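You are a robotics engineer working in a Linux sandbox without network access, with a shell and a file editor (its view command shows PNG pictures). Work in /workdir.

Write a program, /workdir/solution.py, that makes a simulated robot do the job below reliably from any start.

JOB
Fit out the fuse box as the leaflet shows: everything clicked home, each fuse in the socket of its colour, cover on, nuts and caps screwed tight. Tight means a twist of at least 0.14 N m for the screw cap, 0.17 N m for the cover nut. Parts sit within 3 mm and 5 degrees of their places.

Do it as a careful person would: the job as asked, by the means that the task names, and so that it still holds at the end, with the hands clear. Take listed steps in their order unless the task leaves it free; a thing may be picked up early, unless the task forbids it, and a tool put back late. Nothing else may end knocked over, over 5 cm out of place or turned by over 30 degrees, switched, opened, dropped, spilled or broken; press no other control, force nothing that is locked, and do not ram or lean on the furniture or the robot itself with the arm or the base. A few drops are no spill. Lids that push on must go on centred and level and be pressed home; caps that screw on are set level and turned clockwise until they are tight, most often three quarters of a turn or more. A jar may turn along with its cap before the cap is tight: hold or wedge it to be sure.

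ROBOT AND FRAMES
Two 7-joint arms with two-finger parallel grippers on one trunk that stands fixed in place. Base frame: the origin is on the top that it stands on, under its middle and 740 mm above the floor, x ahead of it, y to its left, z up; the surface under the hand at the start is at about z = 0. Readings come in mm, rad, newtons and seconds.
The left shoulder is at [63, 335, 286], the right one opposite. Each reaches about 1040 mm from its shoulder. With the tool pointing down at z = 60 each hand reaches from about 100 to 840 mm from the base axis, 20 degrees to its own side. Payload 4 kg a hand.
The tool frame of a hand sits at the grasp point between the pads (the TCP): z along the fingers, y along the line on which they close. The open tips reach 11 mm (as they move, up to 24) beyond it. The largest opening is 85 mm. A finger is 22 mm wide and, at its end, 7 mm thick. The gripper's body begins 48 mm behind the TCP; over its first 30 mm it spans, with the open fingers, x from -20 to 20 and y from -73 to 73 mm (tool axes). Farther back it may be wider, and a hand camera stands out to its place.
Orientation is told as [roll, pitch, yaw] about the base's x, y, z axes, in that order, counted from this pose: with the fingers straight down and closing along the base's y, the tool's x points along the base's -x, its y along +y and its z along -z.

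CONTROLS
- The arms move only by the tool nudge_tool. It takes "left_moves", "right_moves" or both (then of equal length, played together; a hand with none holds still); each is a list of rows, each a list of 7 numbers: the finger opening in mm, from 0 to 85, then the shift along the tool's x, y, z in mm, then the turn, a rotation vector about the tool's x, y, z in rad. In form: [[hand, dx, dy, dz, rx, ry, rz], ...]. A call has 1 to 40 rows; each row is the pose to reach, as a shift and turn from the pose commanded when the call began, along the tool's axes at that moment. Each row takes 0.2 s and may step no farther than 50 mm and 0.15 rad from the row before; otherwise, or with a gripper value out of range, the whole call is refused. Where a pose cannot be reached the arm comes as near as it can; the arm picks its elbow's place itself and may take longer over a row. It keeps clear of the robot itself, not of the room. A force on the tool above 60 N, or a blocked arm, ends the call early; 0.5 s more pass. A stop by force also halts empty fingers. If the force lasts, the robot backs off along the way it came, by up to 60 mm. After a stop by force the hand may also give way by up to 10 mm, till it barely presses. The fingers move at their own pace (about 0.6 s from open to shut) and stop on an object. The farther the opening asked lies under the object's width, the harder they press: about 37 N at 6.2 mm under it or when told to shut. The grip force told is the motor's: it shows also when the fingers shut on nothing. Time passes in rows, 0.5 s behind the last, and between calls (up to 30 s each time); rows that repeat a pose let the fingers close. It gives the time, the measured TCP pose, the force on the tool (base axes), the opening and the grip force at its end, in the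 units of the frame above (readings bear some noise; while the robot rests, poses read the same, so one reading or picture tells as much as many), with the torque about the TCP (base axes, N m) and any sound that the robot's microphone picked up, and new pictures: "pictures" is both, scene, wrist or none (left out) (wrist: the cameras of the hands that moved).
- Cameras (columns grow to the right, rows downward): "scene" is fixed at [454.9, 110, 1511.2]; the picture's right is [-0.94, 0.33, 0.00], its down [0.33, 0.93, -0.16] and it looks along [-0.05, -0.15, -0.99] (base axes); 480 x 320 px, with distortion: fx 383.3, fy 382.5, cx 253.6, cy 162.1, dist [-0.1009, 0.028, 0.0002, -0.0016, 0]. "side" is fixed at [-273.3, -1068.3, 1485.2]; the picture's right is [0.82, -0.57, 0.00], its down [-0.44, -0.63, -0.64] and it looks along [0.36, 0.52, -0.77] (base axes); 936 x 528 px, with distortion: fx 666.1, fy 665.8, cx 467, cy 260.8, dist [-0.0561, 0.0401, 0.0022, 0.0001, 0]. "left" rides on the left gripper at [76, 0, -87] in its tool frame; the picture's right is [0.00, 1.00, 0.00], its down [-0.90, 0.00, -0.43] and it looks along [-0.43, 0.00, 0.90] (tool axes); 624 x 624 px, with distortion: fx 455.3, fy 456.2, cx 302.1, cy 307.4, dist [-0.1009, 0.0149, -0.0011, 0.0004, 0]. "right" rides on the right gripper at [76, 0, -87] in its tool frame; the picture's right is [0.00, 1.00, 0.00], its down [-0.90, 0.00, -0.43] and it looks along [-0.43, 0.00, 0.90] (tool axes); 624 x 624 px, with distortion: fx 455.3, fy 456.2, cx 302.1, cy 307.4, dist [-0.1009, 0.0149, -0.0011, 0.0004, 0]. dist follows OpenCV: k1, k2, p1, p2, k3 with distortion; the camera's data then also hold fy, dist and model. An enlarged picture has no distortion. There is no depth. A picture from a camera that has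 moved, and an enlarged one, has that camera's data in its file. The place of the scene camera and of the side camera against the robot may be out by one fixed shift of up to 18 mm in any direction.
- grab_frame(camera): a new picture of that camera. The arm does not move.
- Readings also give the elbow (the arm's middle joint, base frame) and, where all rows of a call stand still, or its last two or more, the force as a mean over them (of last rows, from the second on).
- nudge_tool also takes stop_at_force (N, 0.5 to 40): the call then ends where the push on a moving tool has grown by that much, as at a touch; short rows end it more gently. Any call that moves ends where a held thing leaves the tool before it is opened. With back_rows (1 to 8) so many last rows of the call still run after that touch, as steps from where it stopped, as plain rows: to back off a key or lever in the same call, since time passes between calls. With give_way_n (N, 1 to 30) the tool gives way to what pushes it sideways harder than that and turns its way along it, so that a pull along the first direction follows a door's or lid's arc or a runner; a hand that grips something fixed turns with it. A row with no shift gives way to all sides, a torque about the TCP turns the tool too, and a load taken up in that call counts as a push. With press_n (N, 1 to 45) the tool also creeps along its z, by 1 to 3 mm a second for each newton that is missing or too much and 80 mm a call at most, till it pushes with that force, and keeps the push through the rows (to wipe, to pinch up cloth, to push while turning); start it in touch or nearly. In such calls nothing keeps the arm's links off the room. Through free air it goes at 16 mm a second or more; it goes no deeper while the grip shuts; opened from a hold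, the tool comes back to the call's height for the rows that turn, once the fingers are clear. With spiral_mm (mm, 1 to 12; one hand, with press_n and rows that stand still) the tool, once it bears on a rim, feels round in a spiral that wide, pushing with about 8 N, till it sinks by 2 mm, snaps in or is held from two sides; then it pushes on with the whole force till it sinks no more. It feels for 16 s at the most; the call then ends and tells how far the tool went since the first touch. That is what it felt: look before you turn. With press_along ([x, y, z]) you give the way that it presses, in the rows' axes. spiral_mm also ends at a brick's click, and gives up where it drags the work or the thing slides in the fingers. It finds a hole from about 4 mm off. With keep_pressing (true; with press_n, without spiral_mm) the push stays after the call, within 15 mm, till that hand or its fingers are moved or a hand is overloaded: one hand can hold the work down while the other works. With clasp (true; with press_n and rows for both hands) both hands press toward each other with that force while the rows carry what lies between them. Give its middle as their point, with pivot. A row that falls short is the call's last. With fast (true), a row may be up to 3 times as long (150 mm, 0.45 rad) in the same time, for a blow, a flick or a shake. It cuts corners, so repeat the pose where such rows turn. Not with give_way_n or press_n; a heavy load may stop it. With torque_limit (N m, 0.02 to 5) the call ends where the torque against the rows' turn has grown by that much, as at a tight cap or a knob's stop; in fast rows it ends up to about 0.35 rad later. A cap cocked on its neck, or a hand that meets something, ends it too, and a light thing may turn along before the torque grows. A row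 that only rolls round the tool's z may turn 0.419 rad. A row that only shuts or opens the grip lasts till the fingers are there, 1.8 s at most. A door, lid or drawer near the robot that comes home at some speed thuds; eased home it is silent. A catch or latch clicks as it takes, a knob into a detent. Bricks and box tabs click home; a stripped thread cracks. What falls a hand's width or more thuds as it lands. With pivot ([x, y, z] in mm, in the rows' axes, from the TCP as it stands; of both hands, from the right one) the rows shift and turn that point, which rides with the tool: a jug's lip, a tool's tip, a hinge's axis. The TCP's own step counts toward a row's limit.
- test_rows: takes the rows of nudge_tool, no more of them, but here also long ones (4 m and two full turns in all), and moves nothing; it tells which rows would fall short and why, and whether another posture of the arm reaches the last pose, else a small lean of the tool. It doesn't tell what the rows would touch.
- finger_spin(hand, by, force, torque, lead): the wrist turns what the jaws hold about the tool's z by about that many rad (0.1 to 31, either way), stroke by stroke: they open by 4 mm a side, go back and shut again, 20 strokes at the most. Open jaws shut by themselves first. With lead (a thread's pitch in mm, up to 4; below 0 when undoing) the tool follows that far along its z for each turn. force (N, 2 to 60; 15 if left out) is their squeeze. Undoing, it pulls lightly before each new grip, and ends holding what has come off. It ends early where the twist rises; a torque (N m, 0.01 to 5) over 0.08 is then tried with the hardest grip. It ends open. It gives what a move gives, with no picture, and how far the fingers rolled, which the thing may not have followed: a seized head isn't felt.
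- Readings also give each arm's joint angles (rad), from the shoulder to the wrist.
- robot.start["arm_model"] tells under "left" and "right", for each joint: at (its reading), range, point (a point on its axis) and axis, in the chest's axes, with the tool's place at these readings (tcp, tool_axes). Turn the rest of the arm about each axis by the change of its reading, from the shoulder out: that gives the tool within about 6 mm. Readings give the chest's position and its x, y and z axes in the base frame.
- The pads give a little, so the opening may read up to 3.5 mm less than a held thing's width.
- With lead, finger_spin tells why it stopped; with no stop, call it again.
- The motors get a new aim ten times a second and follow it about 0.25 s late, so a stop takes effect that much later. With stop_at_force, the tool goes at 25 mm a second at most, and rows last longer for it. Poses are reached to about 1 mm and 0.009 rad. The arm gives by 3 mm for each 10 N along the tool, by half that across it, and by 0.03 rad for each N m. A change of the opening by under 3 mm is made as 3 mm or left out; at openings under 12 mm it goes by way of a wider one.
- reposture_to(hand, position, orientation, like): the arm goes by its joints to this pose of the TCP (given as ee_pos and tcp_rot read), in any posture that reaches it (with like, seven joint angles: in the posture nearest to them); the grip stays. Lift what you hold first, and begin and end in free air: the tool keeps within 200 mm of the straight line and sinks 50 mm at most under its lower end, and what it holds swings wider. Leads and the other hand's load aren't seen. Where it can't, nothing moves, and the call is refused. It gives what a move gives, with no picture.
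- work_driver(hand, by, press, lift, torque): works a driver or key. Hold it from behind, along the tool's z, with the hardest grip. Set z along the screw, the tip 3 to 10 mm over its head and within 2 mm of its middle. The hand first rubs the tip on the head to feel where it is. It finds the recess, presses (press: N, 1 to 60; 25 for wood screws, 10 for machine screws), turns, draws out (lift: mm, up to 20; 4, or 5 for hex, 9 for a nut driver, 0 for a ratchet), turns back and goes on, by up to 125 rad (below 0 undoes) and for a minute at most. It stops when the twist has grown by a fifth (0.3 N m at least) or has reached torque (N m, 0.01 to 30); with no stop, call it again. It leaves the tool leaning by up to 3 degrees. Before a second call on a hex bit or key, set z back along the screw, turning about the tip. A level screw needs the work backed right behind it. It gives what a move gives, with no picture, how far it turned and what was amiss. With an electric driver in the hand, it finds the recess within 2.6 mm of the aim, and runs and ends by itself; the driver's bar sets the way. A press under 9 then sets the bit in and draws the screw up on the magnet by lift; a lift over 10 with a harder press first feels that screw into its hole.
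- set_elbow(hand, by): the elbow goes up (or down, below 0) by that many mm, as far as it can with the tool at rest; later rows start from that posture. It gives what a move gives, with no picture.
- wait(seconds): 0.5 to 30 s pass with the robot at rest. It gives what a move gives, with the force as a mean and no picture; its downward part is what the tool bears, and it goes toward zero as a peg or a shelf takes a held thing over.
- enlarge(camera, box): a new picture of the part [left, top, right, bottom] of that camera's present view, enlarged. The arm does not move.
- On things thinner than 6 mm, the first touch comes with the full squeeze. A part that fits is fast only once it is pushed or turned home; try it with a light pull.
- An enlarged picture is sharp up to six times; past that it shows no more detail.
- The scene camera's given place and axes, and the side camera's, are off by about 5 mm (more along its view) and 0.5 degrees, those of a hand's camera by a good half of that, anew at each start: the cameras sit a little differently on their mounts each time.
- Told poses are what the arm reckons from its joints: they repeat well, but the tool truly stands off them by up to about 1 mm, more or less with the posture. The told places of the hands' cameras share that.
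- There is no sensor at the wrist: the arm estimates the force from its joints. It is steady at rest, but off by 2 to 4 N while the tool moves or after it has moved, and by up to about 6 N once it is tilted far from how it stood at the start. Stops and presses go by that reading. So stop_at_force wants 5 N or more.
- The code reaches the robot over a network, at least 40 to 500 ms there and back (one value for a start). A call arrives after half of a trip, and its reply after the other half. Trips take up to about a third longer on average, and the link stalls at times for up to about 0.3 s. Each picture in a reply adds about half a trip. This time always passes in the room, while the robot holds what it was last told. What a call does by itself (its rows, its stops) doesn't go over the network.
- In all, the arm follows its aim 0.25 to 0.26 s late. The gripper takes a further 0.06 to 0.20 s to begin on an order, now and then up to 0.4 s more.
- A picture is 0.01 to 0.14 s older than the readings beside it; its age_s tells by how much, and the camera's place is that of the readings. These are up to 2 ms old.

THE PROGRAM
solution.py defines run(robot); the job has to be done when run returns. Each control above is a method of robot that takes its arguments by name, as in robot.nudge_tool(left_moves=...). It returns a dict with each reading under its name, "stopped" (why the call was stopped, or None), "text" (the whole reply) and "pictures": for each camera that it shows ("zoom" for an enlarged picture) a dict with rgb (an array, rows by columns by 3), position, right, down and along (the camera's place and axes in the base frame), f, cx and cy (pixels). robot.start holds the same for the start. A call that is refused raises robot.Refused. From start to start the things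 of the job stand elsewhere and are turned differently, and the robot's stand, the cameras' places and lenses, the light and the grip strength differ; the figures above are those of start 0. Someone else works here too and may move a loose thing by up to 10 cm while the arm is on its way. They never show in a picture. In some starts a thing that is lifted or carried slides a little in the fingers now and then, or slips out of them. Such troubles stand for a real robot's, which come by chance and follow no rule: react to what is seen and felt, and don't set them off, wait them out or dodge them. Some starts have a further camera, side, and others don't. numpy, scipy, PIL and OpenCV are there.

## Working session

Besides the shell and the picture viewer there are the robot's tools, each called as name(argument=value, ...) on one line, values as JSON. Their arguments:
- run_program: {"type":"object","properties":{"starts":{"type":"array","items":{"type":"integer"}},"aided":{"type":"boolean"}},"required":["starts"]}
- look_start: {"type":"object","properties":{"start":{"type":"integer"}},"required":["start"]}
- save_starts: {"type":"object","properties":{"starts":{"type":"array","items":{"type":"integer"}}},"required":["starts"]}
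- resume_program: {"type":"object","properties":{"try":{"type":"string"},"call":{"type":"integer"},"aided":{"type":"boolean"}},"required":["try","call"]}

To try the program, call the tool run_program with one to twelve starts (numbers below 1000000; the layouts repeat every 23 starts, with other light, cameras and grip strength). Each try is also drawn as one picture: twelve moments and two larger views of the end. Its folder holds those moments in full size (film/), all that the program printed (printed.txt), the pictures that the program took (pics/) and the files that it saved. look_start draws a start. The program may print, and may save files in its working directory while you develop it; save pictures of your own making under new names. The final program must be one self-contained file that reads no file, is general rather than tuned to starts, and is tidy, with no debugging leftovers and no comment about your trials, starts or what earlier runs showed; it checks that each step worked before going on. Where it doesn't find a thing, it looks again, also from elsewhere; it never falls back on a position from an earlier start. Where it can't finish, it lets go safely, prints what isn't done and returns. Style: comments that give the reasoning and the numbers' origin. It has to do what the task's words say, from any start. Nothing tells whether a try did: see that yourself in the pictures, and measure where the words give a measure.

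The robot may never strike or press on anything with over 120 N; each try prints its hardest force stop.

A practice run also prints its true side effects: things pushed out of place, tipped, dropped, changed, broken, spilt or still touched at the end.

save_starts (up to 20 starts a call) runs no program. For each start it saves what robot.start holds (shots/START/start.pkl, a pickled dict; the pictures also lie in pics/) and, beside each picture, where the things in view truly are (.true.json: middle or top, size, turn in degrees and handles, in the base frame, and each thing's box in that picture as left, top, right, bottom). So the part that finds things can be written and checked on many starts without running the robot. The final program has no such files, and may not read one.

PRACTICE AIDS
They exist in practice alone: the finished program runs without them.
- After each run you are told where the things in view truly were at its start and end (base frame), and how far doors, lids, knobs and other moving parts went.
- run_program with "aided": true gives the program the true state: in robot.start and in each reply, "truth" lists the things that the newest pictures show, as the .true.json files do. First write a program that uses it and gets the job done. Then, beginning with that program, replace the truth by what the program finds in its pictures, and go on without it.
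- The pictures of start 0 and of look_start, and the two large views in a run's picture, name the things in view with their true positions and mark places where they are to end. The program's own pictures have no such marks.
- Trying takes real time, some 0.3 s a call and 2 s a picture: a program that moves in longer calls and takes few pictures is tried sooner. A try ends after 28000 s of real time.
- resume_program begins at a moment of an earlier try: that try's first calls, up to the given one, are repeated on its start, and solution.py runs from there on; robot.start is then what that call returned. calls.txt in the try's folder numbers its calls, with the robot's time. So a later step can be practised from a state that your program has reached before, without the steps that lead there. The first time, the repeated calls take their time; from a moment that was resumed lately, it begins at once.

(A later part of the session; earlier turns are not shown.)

```bash
cd /workdir; cat src/c_hand.py src/d_vision.py
```

```text
# ------------------------------------------------------------------- the hand and its grips

PAD_HALF_WIDTH = 11.0
WIDEST = 85.0


def tip_reach(opening):
    """How far the fingertips stand beyond the TCP.  They swing on 57 mm links, which gives
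    the stated 11 mm when wide open and 24 mm at most."""
    return np.sqrt(57.15 ** 2 - (opening / 2 - 6) ** 2) - 32.98


@functools.lru_cache(100)
def hand_balls(opening, padding=0):
    """The gripper and its camera as balls (x, y, z, radius) in the tool's frame, measured
    from pictures that one hand took of the other.  padding swells all but the fingers."""
    y, tip = opening / 2, tip_reach(opening)
    knuckle, crank = np.array([y + 25.5, tip - 51]), np.array([61, -86 + 1.2 * (tip - 11)])
    finger = ([(x, y + 3.5, tip - 3.5, 3.5) for x in (-8, 0, 8)]
              + [(x, y + 6.5, tip - back, 6.5) for x in (-5.5, 5.5) for back in (12, 22, 32)]
              + [(x, y + 8, tip - 44, 7) for x in (-12.5, 12.5)]
              + [(x, *knuckle, 6.5) for x in (-7.5, 0, 7.5)]
              + [(x, *(knuckle + share * (crank - knuckle)), 9) for x in (-6, 6) for share in (0.35, 0.7)]
              + [(0, y + 16, tip - 49, 9), (0, 52, -76, 17), (0, 22, -68, 21), (0, 20, -95, 25), (57, 26, -150, 22)])
    mirrored = [(x, -y, z, r) for x, y, z, r in finger]
    body = [(-38, 0, -100, 20), (48, 0, -102, 18), (80, 0, -98, 21), (57, 0, -150, 22)]
    wrist = [(0, 0, z, 41) for z in range(-125, -280, -35)]
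    balls = np.array(finger + mirrored + body + wrist, float)
    balls[balls[:, 3] > 15, 3] += padding
    return balls


class Grip:
    """A way to hold a part: the tool's pose in the part's frame, and the opening there."""

    def __init__(self, T, width, fits):
        self.T, self.width = T, width
        self.fits = fits  # whether the part can be put into the box in this grip


def grips_across(shape, axis, faces, fit_tips=None):
    """Grips that close along one of the part's axes on two faces of a block, in steps of 15
    degrees round that axis.

    The pads go as deep as they can while their corners stay 1.5 mm inside the block: then the
    part can lie on any of its sides with the fingers clear of the bench.  Straight from above,
    with the tips at the height fit_tips, is the grip in which it goes into the box.
    """
    middle, half, _, _ = faces
    closing, width, grips = np.eye(3)[axis], 2 * half[axis], []
    for along in np.round(turn(axis, circle(24))[:, :, (axis + 1) % 3], 9):
        tips = middle + np.sign(along) * (half - PAD_HALF_WIDTH * np.abs(np.cross(closing, along)) - 1.5)
        fits = along[2] == -1 and fit_tips is not None
        if fits:
            tips[2] = fit_tips
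        # More than 46 mm behind the tips the fingers' links close in on the part.
        tips -= along * max(0, ((tips - shape.skin) @ along).max() - 46)
        for y in (closing, -closing):
            T = pose(tips - tip_reach(width) * along, np.c_[np.cross(y, along), y, along])
            balls = hand_balls(width + 1)
            if (shape.distance(placed(T, balls[:, :3])) > balls[:, 3]).all():
                grips.append(Grip(T, width, fits))
    return grips


UPRIGHT, UPSIDE_DOWN = np.eye(3), turn(1, np.pi)
ON_SIDES = [turn(1, np.pi / 2), turn(1, -np.pi / 2)]
ON_ENDS = [turn(0, np.pi / 2), turn(0, -np.pi / 2)]


class Kind:
    """A kind of loose part.

    rests: the ways in which it can lie on the bench.
    symmetry: how many turns about its axis leave it the same (24 stands for round).
    The heights of its foot in the box are: hover, clear of all that it could meet if off
    centre; entered, under which it has surely found its hole; and seat, when it is home.
    push is the force that takes it there, unless it has a thread with a pitch and a torque.
    """

    def __init__(self, name, count, shape, colour, rests, symmetry, grips,
                 hover, entered, seat, push, clicks=False, pitch=0, torque=0):
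        self.name, self.count, self.shape, self.colour = name, count, shape, colour
        self.symmetry, self.is_round, self.grips = symmetry, symmetry > 2, grips
        self.hover, self.entered, self.seat = hover, entered, seat
        self.push, self.clicks, self.pitch, self.torque = push, clicks, pitch, torque
        # Each rest as a pose with the middle over the origin and the lowest point on the bench.
        corners = np.vstack(shape.corners())
        self.rests = [pose([*-(R @ shape.centre)[:2], -(corners @ R[2]).min()], R) for R in rests]
        outer = shape.edges[::len(shape.edges) // 60 + 1, :3]
        self.balls = np.c_[outer, np.full(len(outer), shape.radius / 20)]  # for keeping it clear

    def __str__(self):
        return self.name

    def equivalents(self, T):
        """The poses in which it looks as it does in the pose T."""
        return T @ pose(R=turn(2, circle(self.symmetry)))


def round_kind(name, count, shape, colour, width, floor, fit_tips, **home):
    grips = grips_across(shape, 1, block(width / 2, width / 2, (floor, shape.high[2])), fit_tips)
    # Every other grip is the one before it with the part turned half round.
    return Kind(name, count, shape, colour, [UPRIGHT, ON_SIDES[0], UPSIDE_DOWN], 24, grips[::2], **home)


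def bar_kind(name, colour):
    shape = bar_shape(colour)
    # The pocket's wall comes up to 5 mm of the bar's height; the tips stay 3 mm over it.
    grips = (grips_across(shape, 0, block(7, 20, (0, 20)), fit_tips=8)
             + grips_across(shape, 1, block(7, 32, (0, 20))) + grips_across(shape, 2, block(7, 20, (0, 26))))
    return Kind(name, 1, shape, colour, [UPRIGHT, ON_SIDES[0], ON_ENDS[0], UPSIDE_DOWN], 2, grips,
                hover=34, entered=19.3, seat=FLOOR + 0.6, push=32, clicks=True)


def module_kind(name, colour, control):
    shape = module_shape(colour, control)
    # Between its neighbours a module can only be held by its nose, just over the shoulders.
    # The other grips, by its sides or by a shoulder, also keep off the lever.
    grips = (grips_across(shape, 1, block(18, 22.5, (45, 67)), fit_tips=47)
             + grips_across(shape, 0, block(18, 18, (12, 50)))
             + [grip for y in (-36, 36) for grip in grips_across(shape, 2, block(18, 10, (0, 45), at=(0, y)))])
    return Kind(name, 1, shape, colour, [UPRIGHT, *ON_SIDES, *ON_ENDS, UPSIDE_DOWN], 1, grips,
                hover=102, entered=22, seat=19, push=28, clicks=True)


def lever(colour):
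    return block(15, 3.5, (67, 76), colour, (0, -10.5))


GROMMET_KIND = round_kind("grommet", 3, GROMMET, BLACK, 25, 0, 9,
                          hover=32, entered=19.5, seat=FLOOR + 0.6, push=32, clicks=True)
NEUTRAL_BAR, EARTH_BAR = bar_kind("neutral bar", BLUE), bar_kind("earth bar", GREEN)
MODULES = [  # from left to right, as in the leaflet
    module_kind("main switch", RED, lever(BLACK)),
    module_kind("earth-leakage breaker", WHITE, lever(BLUE)),
    module_kind("timer", BLACK, drum(7.5, (67, 73), WHITE, (0, -8))),
    module_kind("bell transformer", YELLOW, block(13, 8, film(67), ANY, (0, -11)))]
FUSES = {colour: round_kind(name + " fuse", 1, fuse_shape(colour), colour, 21, 14, 35.5,
                            hover=82, entered=40.5, seat=38, push=8)
         for colour, name in ((GREEN, "green"), (RED, "red"), (BLUE, "blue"), (YELLOW, "yellow"))}
COVER_KIND = Kind("cover", 1, COVER, WHITE, [UPRIGHT], 1,
                  grips_across(COVER, 1, block(15, 7, (52, 70), at=(0, 10)), fit_tips=54),
                  hover=104, entered=19, seat=16.8, push=15)
NUT_KIND = round_kind("nut", 2, NUT, YELLOW, 24.7, 0, 3.5,
                      hover=89, entered=76.8, seat=68.6, push=6, pitch=1.25, torque=0.25)
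CAP_KIND = round_kind("cap", 4, CAP, WHITE, 34, 0, 14,
                      hover=98, entered=73, seat=62, push=6, pitch=3, torque=0.21)
KINDS = [GROMMET_KIND, EARTH_BAR, NEUTRAL_BAR, *MODULES, *FUSES.values(), COVER_KIND, NUT_KIND, CAP_KIND]


class Part(Thing):
    def __init__(self, kind, T, quality=0.0):
        super().__init__(kind.shape, T)
        self.kind, self.quality = kind, quality
        self.installed = False
        self.doubted = False  # if it isn't at T any more, or may not be

    @property
    def weight(self):
        """How much it counts against another match at the same place."""
        return np.inf if self.installed else self.quality * self.shape.radius

    def overlaps(self, other):
        return min(a.distance(b.centre[None], 6)[0] for a, b in ((self, other), (other, self))) < 6


# -------------------------------------------------------------------------------- vision

class Camera:
    """What has been learnt about one hand's camera."""

    def __init__(self):
        self.mount = np.eye(4)  # its true pose relative to the told one
        self.wood_tints = []

    def colours(self, rgb):
        """For each colour class, how well each pixel fits it (0 to 1), and the same for wood.

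        Exposure and colour cast vary, so the bench's wood is the reference.  In log ratios,
        red = log R/G and blue = log B/G, wood lies at (0.25, -0.31) from a neutral grey; the
        limits are set between the spreads of the parts' faces in pictures of all lightings.
        """
        r, g, b = np.moveaxis(np.log(cv2.GaussianBlur(rgb.astype(np.float32), (0, 0), 0.8) + 3), 2, 0)
        red, blue = r - g, b - g
        woody = (red > 0.17) & (red < 0.45) & (np.abs(red + blue + 0.07) < 0.12) & (g > 3.4)
        if woody.mean() > 0.15 or not self.wood_tints:
            self.wood_tints.append([np.median(red[woody]), np.median(blue[woody])])
        tint = np.median(self.wood_tints, 0).astype(np.float32)
        red, blue = red - tint[0] + 0.25, blue - tint[1] - 0.31
        warmth, yellowness = red - blue, -red - blue
        wood = (np.abs(warmth - 0.56) < 0.2) & (np.abs(yellowness - 0.06) < 0.09) & (g > 3.2)
        light = g - np.median(g[wood] if wood.mean() > 0.02 else g - 0.6)

        maps = np.full((ANY + 1,) + g.shape, 0.5, np.float32)
        maps[RED] = ramp(red, 0.36, 0.5) * ramp(-yellowness, 0.12, 0.3)
        # Green blurred into wood is a dark olive; bright pixels of that hue are glaring brass.
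        olive = ramp(yellowness, 0.11, 0.19) * ramp(-red, -0.12, -0.02) * ramp(-light, -0.3, -0.1)
        maps[GREEN] = np.maximum(ramp(-red, 0.08, 0.2) * ramp(-blue, -0.02, 0.12), olive)
        maps[BLUE] = ramp(blue, 0.06, 0.18)
        maps[YELLOW] = ramp(yellowness, 0.11, 0.19) * ramp(red, -0.16, -0.06)
        plain = 1 - maps[:WHITE].max(0)
        grey = plain * ramp(-warmth, -0.4, -0.25)
        # A white part's shaded sides are grey: they count neither for it nor against it.
        maps[WHITE] = grey * (0.5 + 0.5 * ramp(light, 0.05, 0.4))
        maps[BLACK] = np.maximum(grey * ramp(-light, -0.45, -0.15), plain * ramp(-light, 0.7, 1.1))
        maps[BRASS] = np.maximum(maps[YELLOW], plain * ramp(light, 0.5, 0.75))
        maps[HOLE] = 1 - maps[WHITE]
        # Blur, shade and glare spoil a colour, so only wood counts fully against it.
        maps[:WHITE] = np.maximum(maps[:WHITE], 0.35 * ~wood)
        return maps, wood


def camera_pose(picture):
    axes = np.c_[picture["right"], picture["down"], picture["along"]]
    return pose(picture["position"], Rotation.from_matrix(axes).as_matrix())


class View:
    """One picture, undistorted.  in_front are the robot's own balls at that moment."""

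    def __init__(self, picture, camera, in_front):
        self.focal = np.array([picture["f"], picture["fy"]])
        self.middle = np.array([picture["cx"], picture["cy"]])
        K = np.array([[self.focal[0], 0, self.middle[0]], [0, self.focal[1], self.middle[1]], [0, 0, 1]])
        rgb = cv2.undistort(picture["rgb"], K, np.array(picture["dist"]))
        self.size = np.array(rgb.shape[1::-1])
        self.smooth = cv2.GaussianBlur(rgb.astype(np.float32), (0, 0), 0.7)
        self.maps, self.wood = camera.colours(rgb)
        self.told = camera_pose(picture)
        self.camera, self.in_front = camera, in_front
        self.blocked = np.zeros(rgb.shape[:2], np.uint8)
        sphere = unit(np.array([p for p in itertools.product((-1, 0, 1), repeat=3) if any(p)]))
        for ball in in_front:
            self.paint(self.blocked, ball[:3] + (ball[3] * 1.05 + 0.5) * sphere)

    @property
    def T(self):
        return self.told @ self.camera.mount

    @property
    def eye(self):
        return self.T[:3, 3]

    def depth(self, points):
        return (points - self.eye) @ self.T[:3, 2]

    def project(self, points):
        T = self.T
        local = (points - T[:3, 3]) @ T[:3, :3]
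        return local[..., :2] / np.maximum(local[..., 2:], 1) * self.focal + self.middle

    def on_level(self, pixels, height):
        """Where the rays through pixels come down to a height."""
        xy = (np.asarray(pixels, float) - self.middle) / self.focal
        rays = np.concatenate([xy, np.ones(xy.shape[:-1] + (1,))], -1) @ self.T[:3, :3].T
        return self.eye + rays * (height - self.eye[2]) / np.minimum(rays[..., 2:], -1e-3)

    def lookup(self, pixels):
        """Array indices of pixels, and whether they lie in the picture."""
        inside = ((pixels > 2) & (pixels < self.size - 3)).all(-1)
        ij = np.clip(pixels + 0.5, 0, self.size - 1).astype(int)
        return (ij[..., 1], ij[..., 0]), inside

    def open_to(self, points):
        """Whether points are in the picture and not behind the robot."""
        index, inside = self.lookup(self.project(points))
        return inside & (self.blocked[index] == 0)

    def paint(self, mask, points):
        """Fill the picture of the convex hull of points."""
        points = points[self.depth(points) > 15]
        if len(points) > 2:
            pixels = np.clip(self.project(points), -5000, 5000).round().astype(np.int32)
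            cv2.fillConvexPoly(mask, cv2.convexHull(pixels), 1)

    def outline_mask(self, things):
        """Mask of the pixels that show one of things, and two more all round for the blur."""
        mask = np.zeros_like(self.blocked)
        for thing in things:
            for corners in thing.shape.corners():
                self.paint(mask, placed(thing.T, corners))
        return cv2.dilate(mask, np.ones((5, 5), np.uint8))

    def taken_by(self, things):
        """Mask of the pixels that show the robot or one of things."""
        return (self.outline_mask(things) | self.blocked) > 0

    def shows_bare(self, thing):
        """Whether there is bare wood where a thing should appear."""
        points = placed(thing.T, thing.shape.skin)
        return (self.open_to(points) & self.wood[self.lookup(self.project(points))[0]]).mean() > 0.8

    def unhidden(self, points, things):
        """Whether the lines of sight to points pass all things, tried at growing steps."""
        steps = np.array([1.5, 3, 5, 8, 12, 17, 23, 30, 39, 50, 63, 80, 100])
        probes = points[:, None] + unit(self.eye - points)[:, None] * steps[:, None]
        seen = self.open_to(points)
        for thing in things:
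            seen[seen] = thing.distance(probes[seen], 0.01).min(1, initial=1) > -0.05
        return seen

    def edges_across(self, pixels, normals, reach):
        """The contrast along normals at half-pixel steps, out to reach on both sides and one
        step more.  It is relative to the brightness there; grain stays under 0.04."""
        line = pixels[:, None] + np.arange(-reach - 1, reach + 1.01, 0.5)[:, None] * normals[:, None]
        along = normals[:, None, ::-1] * [1, -1]
        profile = np.mean([cv2.remap(self.smooth, (line + o * along).astype(np.float32), None,
                                     cv2.INTER_LINEAR) for o in (-1.5, 0, 1.5)], 0)
        return length(profile[:, 2:] - profile[:, :-2]) / (profile.mean((1, 2)) + 25)[:, None]


ON_BENCH = np.array([20, 20, 0.4, 1e-4, 1e-4, 0.5])  # spreads for fit_edges: shifts, then turns
LEVEL = np.array([10, 10, 3, 0.004, 0.004, 0.05])
LOOSE = np.array([10, 10, 10, 0.3, 0.3, 0.3])


SCATTER = np.vstack([np.zeros(6), np.random.default_rng(0).normal(size=(700, 6))])


def edge_profiles(views, shape, T, reach, others, axes):
    """For the shape's visible edge points: by how many pixels each moves across its edge for
    shifts along and turns about axes, and the pictures' contrast across the edge."""
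    centre, rates, contrasts = placed(T, shape.centre), [np.zeros((0, 6))], [np.zeros((0, 4 * reach + 3))]
    for view in views:
        points, directions = shape.outline(placed(inverse(T), view.eye))
        points, directions = placed(T, points), directions @ T[:3, :3].T
        seen = view.unhidden(points, [Thing(shape, T), *others])
        # Edges that crowd together in the picture count once.
        kept = np.flatnonzero(seen)[np.unique(view.project(points[seen]) // 3, axis=0, return_index=True)[1]]
        points, directions = points[kept], directions[kept]
        if len(points) >= 8:
            pixels = view.project(points)
            normals = unit(view.project(points + 0.1 * directions) - pixels + 1e-9)[:, ::-1] * [1, -1]
            motions = [*axes.T, *(np.cross(a, points - centre) for a in axes.T)]
            rates.append(np.transpose([((view.project(points + 1e-4 * m) - pixels) * normals).sum(1) * 1e4
                                       for m in motions]))
            contrasts.append(view.edges_across(pixels, normals, reach))
    return np.vstack(rates), np.vstack(contrasts)


def best_motion(rates, peaks, reach, spread):
    """The motion within reach that lays the most edge points on peaks of contrast, found by
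    trying many at ever finer scales.  Going for the nearest peaks would mix up parallel edges."""
    best, scale = np.zeros(6), np.minimum(spread, 0.5 * reach / (np.sqrt((rates ** 2).mean(0)) + 1e-9))
    for shrink in (1, 0.4, 0.15):
        width = int(shrink * reach / 3) * 2 + 3
        ridges = cv2.GaussianBlur(cv2.dilate(peaks, np.ones((1, width), np.uint8)), (width + 2, 1), 0)
        tries = best + shrink * scale * SCATTER
        steps = np.clip(2 * (rates @ tries.T + reach) + 0.5, 0, 4 * reach).astype(int)
        scores = np.take_along_axis(ridges, steps, 1).mean(0) - 0.001 * ((tries / spread) ** 2).sum(1)
        best = tries[scores.argmax()]
    return best


def fit_edges(views, shape, T, spread, reach, others=(), axes=np.eye(3)):
    """Move a shape so that its edges lie on those of the pictures, up to reach pixels away.

    spread is how far it may be from T, as standard deviations along and about axes.
    Returns the pose and the share of its visible edges that were found within a pixel.
    """
    moved, support = np.zeros(6), 0.0
    for stage, reach in enumerate((int(reach), 3, 2, 2)):
        rates, contrast = edge_profiles(views, shape, T, reach, others, axes)
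        if len(rates) == 0:
            return T, 0.0
        before, here, after = contrast[:, :-2], contrast[:, 1:-1], contrast[:, 2:]
        # Capped, so that a few glaring edges don't outweigh many plain ones.
        peaks = np.where((here >= after) & (here > before), np.minimum(here, 0.2), 0)
        if stage == 0:
            step = best_motion(rates, peaks, reach, spread)
        else:
            steps = np.arange(-reach, reach + 0.01, 0.5)
            at = np.arange(len(peaks)), (peaks * np.exp(-1.4 * (steps / reach) ** 2)).argmax(1)
            bend = np.minimum(before[at] - 2 * here[at] + after[at], -1e-9)
            offsets, found = steps[at[1]] + 0.25 * (before[at] - after[at]) / bend, peaks[at] > 0.05
            # The edges' errors go together, so all of them count as one reading good to 0.15 px.
            step, weight = np.zeros(6), 1 / (0.15 ** 2 * len(rates))
            for scale in (reach, reach / 2, reach / 3, reach / 4):
                w = weight * found / (1 + ((offsets - rates @ step) / scale) ** 2) ** 2
                step = np.linalg.solve(rates.T * w @ rates + np.diag(spread ** -2.0),
                                       rates.T * w @ offsets - moved / spread ** 2)
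            support = np.mean(found & (np.abs(offsets - rates @ step) < 1))
        moved += step
        T = twisted(T, placed(T, shape.centre), axes @ step[:3], axes @ step[3:])
    return T, support


def colour_match(view, shape, T, ignored):
    """For poses T: by how many pixels the shape's colours outweigh other ones where it would
    appear, how many of its pixels can be judged, and how many it covers."""
    points = placed(T, shape.skin)
    normals = shape.normal @ np.swapaxes(T[..., :3, :3], -1, -2)
    facing = np.maximum((normals * (view.eye - points)).sum(-1), 0)
    area = shape.area * facing * view.focal.prod() / np.maximum(view.depth(points), 20) ** 3
    # The light comes from above: the colours of upright faces are less sure.
    area = area * (0.5 + 0.5 * np.maximum(normals[..., 2], 0)) * (shape.skin_colour != ANY)
    index, inside = view.lookup(view.project(points))
    judged = area * (inside & ~ignored[index])
    fit = 2 * view.maps[(shape.skin_colour, *index)] - 1
    return (judged * fit).sum(-1), judged.sum(-1), area.sum(-1)


def blobs(mask, smallest):
    """The pixels (column, row) of each connected patch of at least the smallest area."""
    count, labels, stats, _ = cv2.connectedComponentsWithStats(mask.astype(np.uint8))
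    return [np.argwhere(labels == i)[:, ::-1] for i in range(1, count) if stats[i, 4] >= smallest]


def seeds(view, kind, ignored, wanted):
    """Points over the bench where a patch of its colour suggests a part of this kind."""
    mask = cv2.morphologyEx(((view.maps[kind.colour] > 0.55) & ~ignored).astype(np.uint8),
                            cv2.MORPH_OPEN, np.ones((2, 2), np.uint8))
    size = np.sort(kind.shape.high - kind.shape.low)
    places = []
    for patch in blobs(mask, 15):
        points = view.on_level(patch, size[0] / 2)
        points = points[wanted(points)]
        if len(points) == 0:
            continue
        area = len(points) * (view.depth(points.mean(0)) / view.focal[0]) ** 2
        if area < 0.15 * size[0] * size[1] or area > 12 * size[1] * size[2]:
            continue
        # A patch too large for one part may be several that touch: try it cell by cell.
        pitch = 1e5 if area < 1.8 * size[1] * size[2] else 0.8 * size[1]
        _, cell, counts = np.unique((points[:, :2] - points[:, :2].min(0)) // pitch, axis=0,
                                    return_inverse=True, return_counts=True)
        places += [points[cell.ravel() == i].mean(0)
                   for i in np.flatnonzero(counts > 0.3 * counts.max())]
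    return places


def match_at(view, kind, place, ignored, others, least_seen):
    """The part of this kind that best explains the picture round a point, with the number of
    pixels that it explains; or (None, 0).  least_seen is the share of it that must show."""
    shape, candidates = kind.shape, []
    around = np.array([(x, y, 0) for x in (-1, 0, 1) for y in (-1, 0, 1)])
    ray = place - view.eye
    for rest in kind.rests:
        spins = not (kind.is_round and abs(rest[2, 2]) > 0.9)
        at = (view.eye + ray * (placed(rest, shape.centre)[2] - view.eye[2]) / ray[2]) * [1, 1, 0]
        # Each half turn is tried by itself, since most parts look much alike from both ends.
        for yaws in np.split(circle(24), 2) if spins else [np.zeros(1)]:
            best_at, stride = at, 0.25 * shape.radius
            for halving in range(5):
                T = pose((best_at + stride * around)[:, None], turn(2, yaws)) @ rest
                scores = colour_match(view, shape, T, ignored)[0]
                i, j = np.unravel_index(scores.argmax(), scores.shape)
                best_at, stride = best_at + stride * around[i], stride * 0.55
                yaws = yaws[j] + np.array([0, -0.17, 0.17] if spins else [0]) * 0.6 ** halving
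            # From afar a part on its head looks like one on its foot, which is far more common.
            odds = 1 if rest[2, 2] > -0.9 else 0.8 if length(ray) < 300 else 0.5
            candidates.append((odds * scores[i, j], odds, T[i, j]))
    best, most = None, 0
    for score, odds, T in candidates:
        if score < max(10, 0.6 * max(c[0] for c in candidates)):
            continue
        reach = np.clip(6 * view.focal[0] / view.depth(T[:3, 3]), 4, 20)  # 6 mm
        T, support = fit_edges([view], shape, T, ON_BENCH, reach, others)
        score, judged, whole = colour_match(view, shape, T, ignored)
        explained = odds * score * support ** 2
        if judged > least_seen * whole and explained > most:
            best, most = Part(kind, T, support * ramp(score / judged, 0.05, 0.45)), explained
    return best, most


def stands_alone(view, part, ignored):
    """Whether there is mostly bare wood round a part, so that it isn't a piece of something
    larger.  What can't be seen counts half."""
    inner = view.outline_mask([part])
    ring = np.argwhere(cv2.dilate(np.pad(inner, 3), np.ones((7, 7), np.uint8)) > np.pad(inner, 3)) - 3
    index, inside = view.lookup(ring[:, ::-1])
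    return inside.mean() > 0.9 and np.where(ignored[index], 0.5, ~view.wood[index]).mean() < 0.22


GOOD = 0.5  # true matches come out over 0.6, chance ones under 0.4


def find_parts(view, kinds, known, wanted, least=GOOD):
    """Parts of these kinds that lie on the bench in a picture, apart from the known things.
    wanted tells for points whether to search there; least is the quality asked for."""
    ignored = view.taken_by(known)
    matches = [match_at(view, kind, place, ignored, known, 0.7)
               for kind in kinds for place in seeds(view, kind, ignored, wanted)]
    parts = []
    for part, _ in sorted(matches, key=lambda m: -m[1]):
        if part and part.quality > least and stands_alone(view, part, ignored):
            _, judged, whole = colour_match(view, part.shape, part.T, ignored)
            if judged > 0.6 * whole:  # else a better match has explained these pixels
                parts.append(part)
                ignored = ignored | view.taken_by([part])
    return parts


def find_box(view):
    """The box's pose, by the blue and green floors of its two bar pockets; or None."""
    def pockets(colour):
        return [view.on_level(patch, FLOOR).mean(0) for patch in
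                blobs(cv2.dilate(((view.maps[colour] > 0.5) & (view.blocked == 0)).astype(np.uint8),
                                 np.ones((5, 5), np.uint8)), 200)]

    best, most = None, GOOD
    for blue, green in itertools.product(pockets(BLUE), pockets(GREEN)):
        if abs(length(green - blue) - 2 * POCKET_X) < 14:
            R = turn(2, np.arctan2(*(green - blue)[1::-1]))
            T = pose(((green + blue) / 2 - RAIL_Y * R[:, 1]) * [1, 1, 0], R)
            T, support = fit_edges([view], BOX, T, LEVEL * [1, 1, 2, 1, 1, 1], 12)
            if support > most:
                best, most = T, support
    return best


def read_labels(views, box):
    """The colours of the sockets from left to right, by the labels in front of them."""
    patch = np.array(list(itertools.product(range(-10, 11, 2), (-3, 0, 3), [FLOOR + 0.3])))
    scores = np.zeros((len(SOCKET_AT), ANY + 1))
    for view, (i, (x, _)) in itertools.product(views, enumerate(SOCKET_AT)):
        points = placed(box, patch + [x, LABEL_Y, 0])
        points = points[view.unhidden(points, [Thing(BOX, box)])]
        scores[i] += view.maps[(slice(None), *view.lookup(view.project(points))[0])].sum(1)
    return max(itertools.permutations(FUSES), key=lambda order: scores[range(len(order)), order].sum())
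```

```bash
cd /workdir; cat src/e_chain.py src/f_room.py src/g_arm.py
```

```text
# ---------------------------------------------------------------------------- kinematics

SWIVELS = np.radians(np.arange(-90, 91, 10))  # the elbow's places round the shoulder-wrist line
LIMIT_MARGIN = 0.06  # rad kept from each joint's end, for the robot's own small corrections
WRIST_BEND = 0.12  # rad kept from a straight wrist, where the joints beside it turn wildly


class Chain:
    """One arm's kinematics, from the model that the robot gives at the start."""

    def __init__(self, start, hand):
        model = start["arm_model"][hand]
        # Undo the angles at which the model is given: the arm then stands straight up, with
        # the joints' axes along z and y by turns.
        T, points, axes = pose(start["chest position"]), [], []
        for point, axis, angle in zip(np.array(model["point"]), unit(np.array(model["axis"])), model["at"]):
            points.append(placed(T, point))
            axes.append(T[:3, :3] @ axis)
            T = T @ twisted(np.eye(4), point, 0, -angle * axis)
        self.points = np.array(points + [placed(T, model["tcp"])])
        self.axis = np.abs(axes).argmax(1)
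        self.sign = np.sign(np.array(axes)[range(7), self.axis])
        self.tool_axes = np.round(T[:3, :3] @ np.transpose(model["tool_axes"]))
        self.limits = np.array(model["range"])
        self.shoulder = np.r_[self.points[0, :2], self.points[1, 2]]
        self.upper_arm, self.forearm, self.hand = np.diff(self.points[1::2, 2])

    def frames(self, q):
        """For postures q (count x 7): the joints' points and axes, and the tool's poses."""
        R, points, axes = np.tile(np.eye(3), (len(q), 1, 1)), [np.tile(self.points[0], (len(q), 1))], []
        for i in range(7):
            axes.append(R[:, :, self.axis[i]] * self.sign[i])
            R = R @ turn(self.axis[i], q[:, i] * self.sign[i])
            points.append(points[i] + R @ (self.points[i + 1] - self.points[i]))
        return np.stack(points[:7], 1), np.stack(axes, 1), pose(points[7], R @ self.tool_axes)

    def tool(self, q):
        return self.frames(np.atleast_2d(q))[2].reshape(np.shape(q)[:-1] + (4, 4))

    def margin(self, q):
        return np.minimum(q - self.limits[:, 0], self.limits[:, 1] - q).min(-1)

    def postures(self, T):
        """Rough postures that give the tool the pose T, and how awkward each is (in seconds,
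        so that it can be weighed against travel).  The links' small offsets are left out."""
        line = T[:3, 3] - self.hand * T[:3, 2] - self.shoulder
        distance, u = length(line), unit(line)
        bend = (distance ** 2 - self.upper_arm ** 2 - self.forearm ** 2) / (2 * self.upper_arm * self.forearm)
        if abs(bend) > 1:
            return np.zeros((0, 7)), np.zeros(0)
        elbow = np.full(len(SWIVELS), np.arccos(bend))
        top = unit(UP - u[2] * u)
        out = np.cos(SWIVELS)[:, None] * top + np.sin(SWIVELS)[:, None] * np.cross(u, top)
        along = (self.upper_arm + self.forearm * bend) / distance
        z, y = along * u + np.sqrt(1 - along ** 2) * out, np.cross(out, u)
        upper = np.stack([np.cross(y, z), y, z], 2)
        wrist = np.swapaxes(upper @ turn(1, elbow), 1, 2) @ T[:3, :3] @ self.tool_axes.T

        def angles(R, side):  # about z, y and z again; there are two solutions
            return np.c_[np.arctan2(side * R[:, 1, 2], side * R[:, 0, 2]),
                         side * np.arccos(np.clip(R[:, 2, 2], -1, 1)),
                         np.arctan2(side * R[:, 2, 1], -side * R[:, 2, 0])]

        q = np.vstack([np.c_[angles(upper, a), elbow, angles(wrist, b)]
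                       for a in (1, -1) for b in (1, -1)]) * self.sign
        margin = self.margin(q)
        # The robot is most at ease with its elbow up and its joints well within their ranges.
        awkward = 8 * np.abs(np.tile(SWIVELS, 4)) + 40 * np.maximum(0.3 - margin, 0) + 6 * (np.abs(q[:, 2]) > 1.6)
        return q[margin > 0], awkward[margin > 0]

    def follow(self, q, poses):
        """The exact postures near q for each of poses, or None if one is out of reach."""
        q = np.tile(q, (len(poses), 1))
        for _ in range(6):
            points, axes, T = self.frames(q)
            # 300 mm count as much as 1 rad.
            error = np.c_[(poses - T)[:, :3, 3] / 300,
                          Rotation.from_matrix(poses[:, :3, :3] @ np.swapaxes(T[:, :3, :3], 1, 2)).as_rotvec()]
            J = np.concatenate([np.cross(axes, T[:, None, :3, 3] - points) / 300, axes], 2)
            q += (J @ np.linalg.solve(np.swapaxes(J, 1, 2) @ J + 1e-3 * np.eye(6), error[..., None]))[..., 0]
        return q if length(error).max() < 0.003 and self.margin(q).min() > LIMIT_MARGIN else None

    def balls(self, q, carried):
        """For postures q: the column, the upper arm, the forearm and what the tool carries
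        (balls in its frame), each as balls.  The radii take in the joints' housings."""
        points, _, T = self.frames(q)

        def link(a, b, count, radius):
            centres = np.linspace(a, b, count, axis=1)
            return np.concatenate([centres, np.full(centres.shape[:2] + (1,), radius)], 2)

        foot = np.tile(self.shoulder * [1, 1, 0], (len(q), 1))
        return (link(foot, points[:, 1], 9, 50), link(points[:, 1], points[:, 3], 10, 58),
                link(points[:, 3], points[:, 5], 8, 52), balls_at(T, carried))


def balls_at(T, balls):
    centres = placed(T, balls[:, :3])
    return np.concatenate([centres, np.broadcast_to(balls[:, 3:], centres.shape[:-1] + (1,))], -1)


def travel_time(q, to):
    """Seconds that reposture_to takes, as timed."""
    return 0.7 + 2.9 * np.abs(to - q).max(-1)


# ------------------------------------------------------------------------------ the room

# The robot's camera mast between the arms, as balls: foot, bracket, leaning pole and head.
MAST = np.array([(0, 0, z, 50) for z in (5, 40)]
                + [(x, y, 97, 26) for x in range(-110, 66, 25) for y in (-12, 12)]
                + [(-23 - 0.237 * z, 0, 110 + z, 26) for z in range(0, 650, 25)]
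                + [(-135, 0, 830, 80)], float)
BENCH_TOP = Thing(Body([block(3000, 3000, (-100, 0))]), np.eye(4))
# Routes keep 15 mm over this, and so over any loose part that isn't where it is believed to be.
CLUTTER = Thing(BENCH_TOP.shape, pose(70 * UP))

# The bench's free top in the box's frame; the box is screwed to it.  Beyond it lie a wall at
# the left and at the back, and another job's things at the right.
BENCH_X, BENCH_Y = (-605, 800), (-432, 405)


def furniture(box):
    """The fixed things round the box, measured from pictures and made 10 mm or so larger."""
    leaflet = pose((0, 172, 0), turn(0, -0.515))  # it leans back; the block takes in its stand
    return [Thing(BOX, box),
            Thing(Body([block((201, 384), (50, 98), (0, 33))]), box),  # the empty fuse rack
            Thing(Body([block(222, (0, 60), (0, 355))]), box @ leaflet),
            Thing(Body([block(222, (200, BENCH_Y[1]), (0, 8))]), box),
            Thing(Body([block(60, (290, BENCH_Y[1]), (0, 200))]), box),
            Thing(Body([block((-900, BENCH_X[0]), 1500, (0, 2000))]), box),
            Thing(Body([block(1500, (BENCH_Y[1], 700), (0, 2000))]), box),
            Thing(Body([block((BENCH_X[1], 1500), BENCH_Y, (0, 350))]), box)]


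# Till the box is found, the arms keep over the leaflet's height and clear of the walls as
# they would be if the robot stood as near to them as the bench allows.
UNKNOWN_ROOM = [Thing(Body([solid]), np.eye(4)) for solid in (
    block((250, 1500), 1500, (0, 320)), block((630, 1500), 1500, (0, 2000)),
    block(1500, (420, 1500), (0, 2000)))]


def gap(balls, things, spheres, enough=30.0):
    """The least distance of each set of balls (... x count x 4) from things and from spheres
    (other balls); larger distances than enough are told as enough."""
    centres, radii = balls[..., :3], balls[..., 3]
    reach = radii.max() + enough
    low, high = centres.reshape(-1, 3).min(0) - reach, centres.reshape(-1, 3).max(0) + reach

    def near(centre, radius):
        return length(centre - np.clip(centre, low, high)) < radius

    least = np.full(radii.shape, enough)
    for thing in things:
        if near(thing.centre, thing.shape.radius):
            least = np.minimum(least, thing.distance(centres, radii + enough) - radii)
    for sphere in spheres[near(spheres[:, :3], spheres[:, 3])]:
        least = np.minimum(least, length(centres - sphere[:3]) - radii - sphere[3])
    return least.min(-1)


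def gap_between(balls, others):
    """The least distance between two sets of balls (count x ... x 4), for each count."""
    a, b = balls[:, :, None], others[:, None]
    return (length(a[..., :3] - b[..., :3]) - a[..., 3] - b[..., 3]).min((1, 2))


def in_sight(eye, points, balls):
    """Whether the lines from eye to points pass all balls."""
    rays = unit(points - eye)
    along = rays @ (balls[:, :3] - eye).T
    passes = length(balls[:, :3] - eye) ** 2 - along ** 2 > balls[:, 3] ** 2
    return (passes | (along < 0) | (along > length(points - eye)[:, None])).all(1)


# ------------------------------------------------------------------------------- the arms

class Trouble(Exception):
    """A step did not work as planned; it can be tried again."""


GIVE = 0.5  # mm that the commanded pose runs ahead for each newton pressed along the tool


class Arm:
    """One arm with its gripper and camera: its commands, and what it last read."""

    def __init__(self, robot, hand):
        self.robot, self.hand = robot, hand
        self.chain, self.camera = Chain(robot.start, hand), Camera()
        self.opening = WIDEST  # as commanded
        self.part = None  # the part in the fingers,
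        self.held = None  # its pose in the tool's frame,
        self.held_width = None  # and the opening at which they stopped on it
        self.box = None  # the box's pose as this arm reckons it
        self.heard = []
        self._read(robot.start)
        self.aim = self.T  # rows count from the commanded pose, which readings only come near
        self.adrift = False  # if the commanded pose is only roughly known, as after a push
        self.camera_pose = inverse(self.T) @ camera_pose(robot.start["pictures"][hand])

    def _read(self, reply):
        def reading(name):
            return reply[f"{self.hand}_{name}"]

        self.T = pose(reading("ee_pos"), Rotation.from_euler("xyz", reading("tcp_rot")).as_matrix() @ TOOL_DOWN)
        self.q, self.width = np.array(reading("joint angles")), reading("opening")
        self.force = np.array(reading("force"))
        self.stopped = reply.get("stopped")
        self.heard.append(str(reply.get("heard")))

    def _check(self, reply):
        """Read a move's reply, and notice if the part has left the fingers."""
        self._read(reply)
        if self.part is None:
            return
        if abs(self.width - self.held_width) > 3 or "left the tool" in (self.stopped or ""):
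            part, self.part = self.part, None
            part.doubted = True
            self.lose_aim()
            raise Trouble(f"the {part.kind} slipped out of the fingers")
        self.part.T = self.T @ self.held

    def carried(self):
        """The hand and its load, as balls in the tool's frame."""
        balls = hand_balls(self.width)
        return balls if self.part is None else np.vstack([balls, balls_at(self.held, self.part.kind.balls)])

    def balls(self):
        return np.hstack(self.chain.balls(self.q[None], self.carried()))[0]

    def go(self, q):
        """Move by the joints to a posture."""
        if self.part and q[5] * self.q[5] < 0:
            # With a load the robot only takes its wrist through the straight in a short move.
            straight = self.q + (q - self.q) * self.q[5] / (self.q[5] - q[5])
            for bend in np.sign([self.q[5], q[5]]) * WRIST_BEND:
                self._reposture(np.r_[straight[:5], bend, straight[6]])
        self._reposture(q)

    def _reposture(self, q):
        T = self.chain.tool(q)
        angles = Rotation.from_matrix(T[:3, :3] @ TOOL_DOWN).as_euler("xyz")
        reply = self.robot.reposture_to(hand=self.hand, position=T[:3, 3].tolist(),
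                                        orientation=angles.tolist(), like=q.tolist())
        self.adrift = False
        self._check(reply)
        self._arrive(T)

    def move(self, T, opening=None, step=30, touch=None):
        """Move the tool straight to the pose T, by step mm a row.  With touch, stop where it
        meets that force, and tell whether it did."""
        way = inverse(self.aim) @ T
        way = np.r_[way[:3, 3], Rotation.from_matrix(way[:3, :3]).as_rotvec()]
        count = int(min(40, max(length(way[:3]) / step, length(way[3:]) / 0.1) + 1))
        self._nudge(np.linspace(way / count, way, count), opening, **{"stop_at_force": touch} if touch else {})
        if touch and "force on the tool changed" in (self.stopped or ""):
            self.lose_aim()
            return True
        self._arrive(T)
        return False

    def _arrive(self, T):
        # Neither a pose out of reach nor a mild bump stops a call, so the readings have to tell.
        slack = 6 if self.adrift else 1
        if self.stopped or length((self.T - T)[:3, 3]) > 3 * slack or angle_between(self.T, T) > 0.04 * slack:
            self.lose_aim()
            raise Trouble(f"the {self.hand} hand fell short of its aim ({self.stopped})")
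        self.aim, self.adrift = self.T if self.adrift else T, False

    def lose_aim(self):
        """Reckon the commanded pose anew: it lies as far beyond the measured one as the arm
        has given.  The next move through free air will show it exactly."""
        push = -self.force @ self.T[:3, 2]
        self.aim, self.adrift = self.T @ pose(GIVE * push * (push > 8) * UP), True

    def _nudge(self, rows, opening=None, **options):
        self.opening = self.opening if opening is None else opening
        moves = [[float(self.opening), *row] for row in rows.tolist()]
        self._check(self.robot.nudge_tool(**{self.hand + "_moves": moves}, **options))

    def press(self, force, seconds=1.0, **options):
        """Push along the tool with a force."""
        self._nudge(np.zeros((round(seconds / 0.2), 6)), press_n=force, **options)
        self.lose_aim()

    def fingers(self, opening):
        self._nudge(np.zeros((1, 6)), opening)
        if self.stopped:
            self.lose_aim()

    def grasp(self, part, width):
        self.fingers(0)
        # The pads' give takes up to 3.5 mm off the reading.
        if not -4 < self.width - width < 2:
            part.doubted = True
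            raise Trouble(f"the fingers shut to {self.width} mm on a {part.kind} of {width} mm")
        # Shutting on it has brought the part to the middle between the pads and in line with them.
        self.part, self.held_width = part, self.width

    def release(self, opening):
        self.part = None
        self.fingers(opening)

    def spin(self, angle, torque, lead):
        """Screw what is between the fingers in by an angle at most, and end with them open.
        Returns the angle rolled and whether the torque was reached."""
        self.part = None
        reply = self.robot.finger_spin(hand=self.hand, by=angle, force=15, torque=torque, lead=lead)
        self._read(reply)
        self.opening = self.width
        self.lose_aim()
        log("   spin", {k: v for k, v in reply.items() if not k.startswith(("left_", "right_", "chest", "text", "pict", "truth"))})  # dev
        return reply["fingers rolled"], "rose to the torque" in (self.stopped or "")

    def picture(self, rest_of_robot=None):
        """A new picture, with the hand masked out; or the whole robot, if its other balls are given."""
        picture = self.robot.grab_frame(camera=self.hand)["pictures"][self.hand]
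        # The camera's told place lies up to 2 mm off that of the tool that carries it, in a
        # direction that doesn't turn with the hand.  It is the tool's place that counts.
        picture = {**picture, "position": placed(self.T, self.camera_pose[:3, 3])}
        links = self.chain.balls(self.q[None], hand_balls(self.width))
        in_front = links[3][0] if rest_of_robot is None else np.vstack([rest_of_robot, *np.hstack(links)])
        return View(picture, self.camera, in_front)
```

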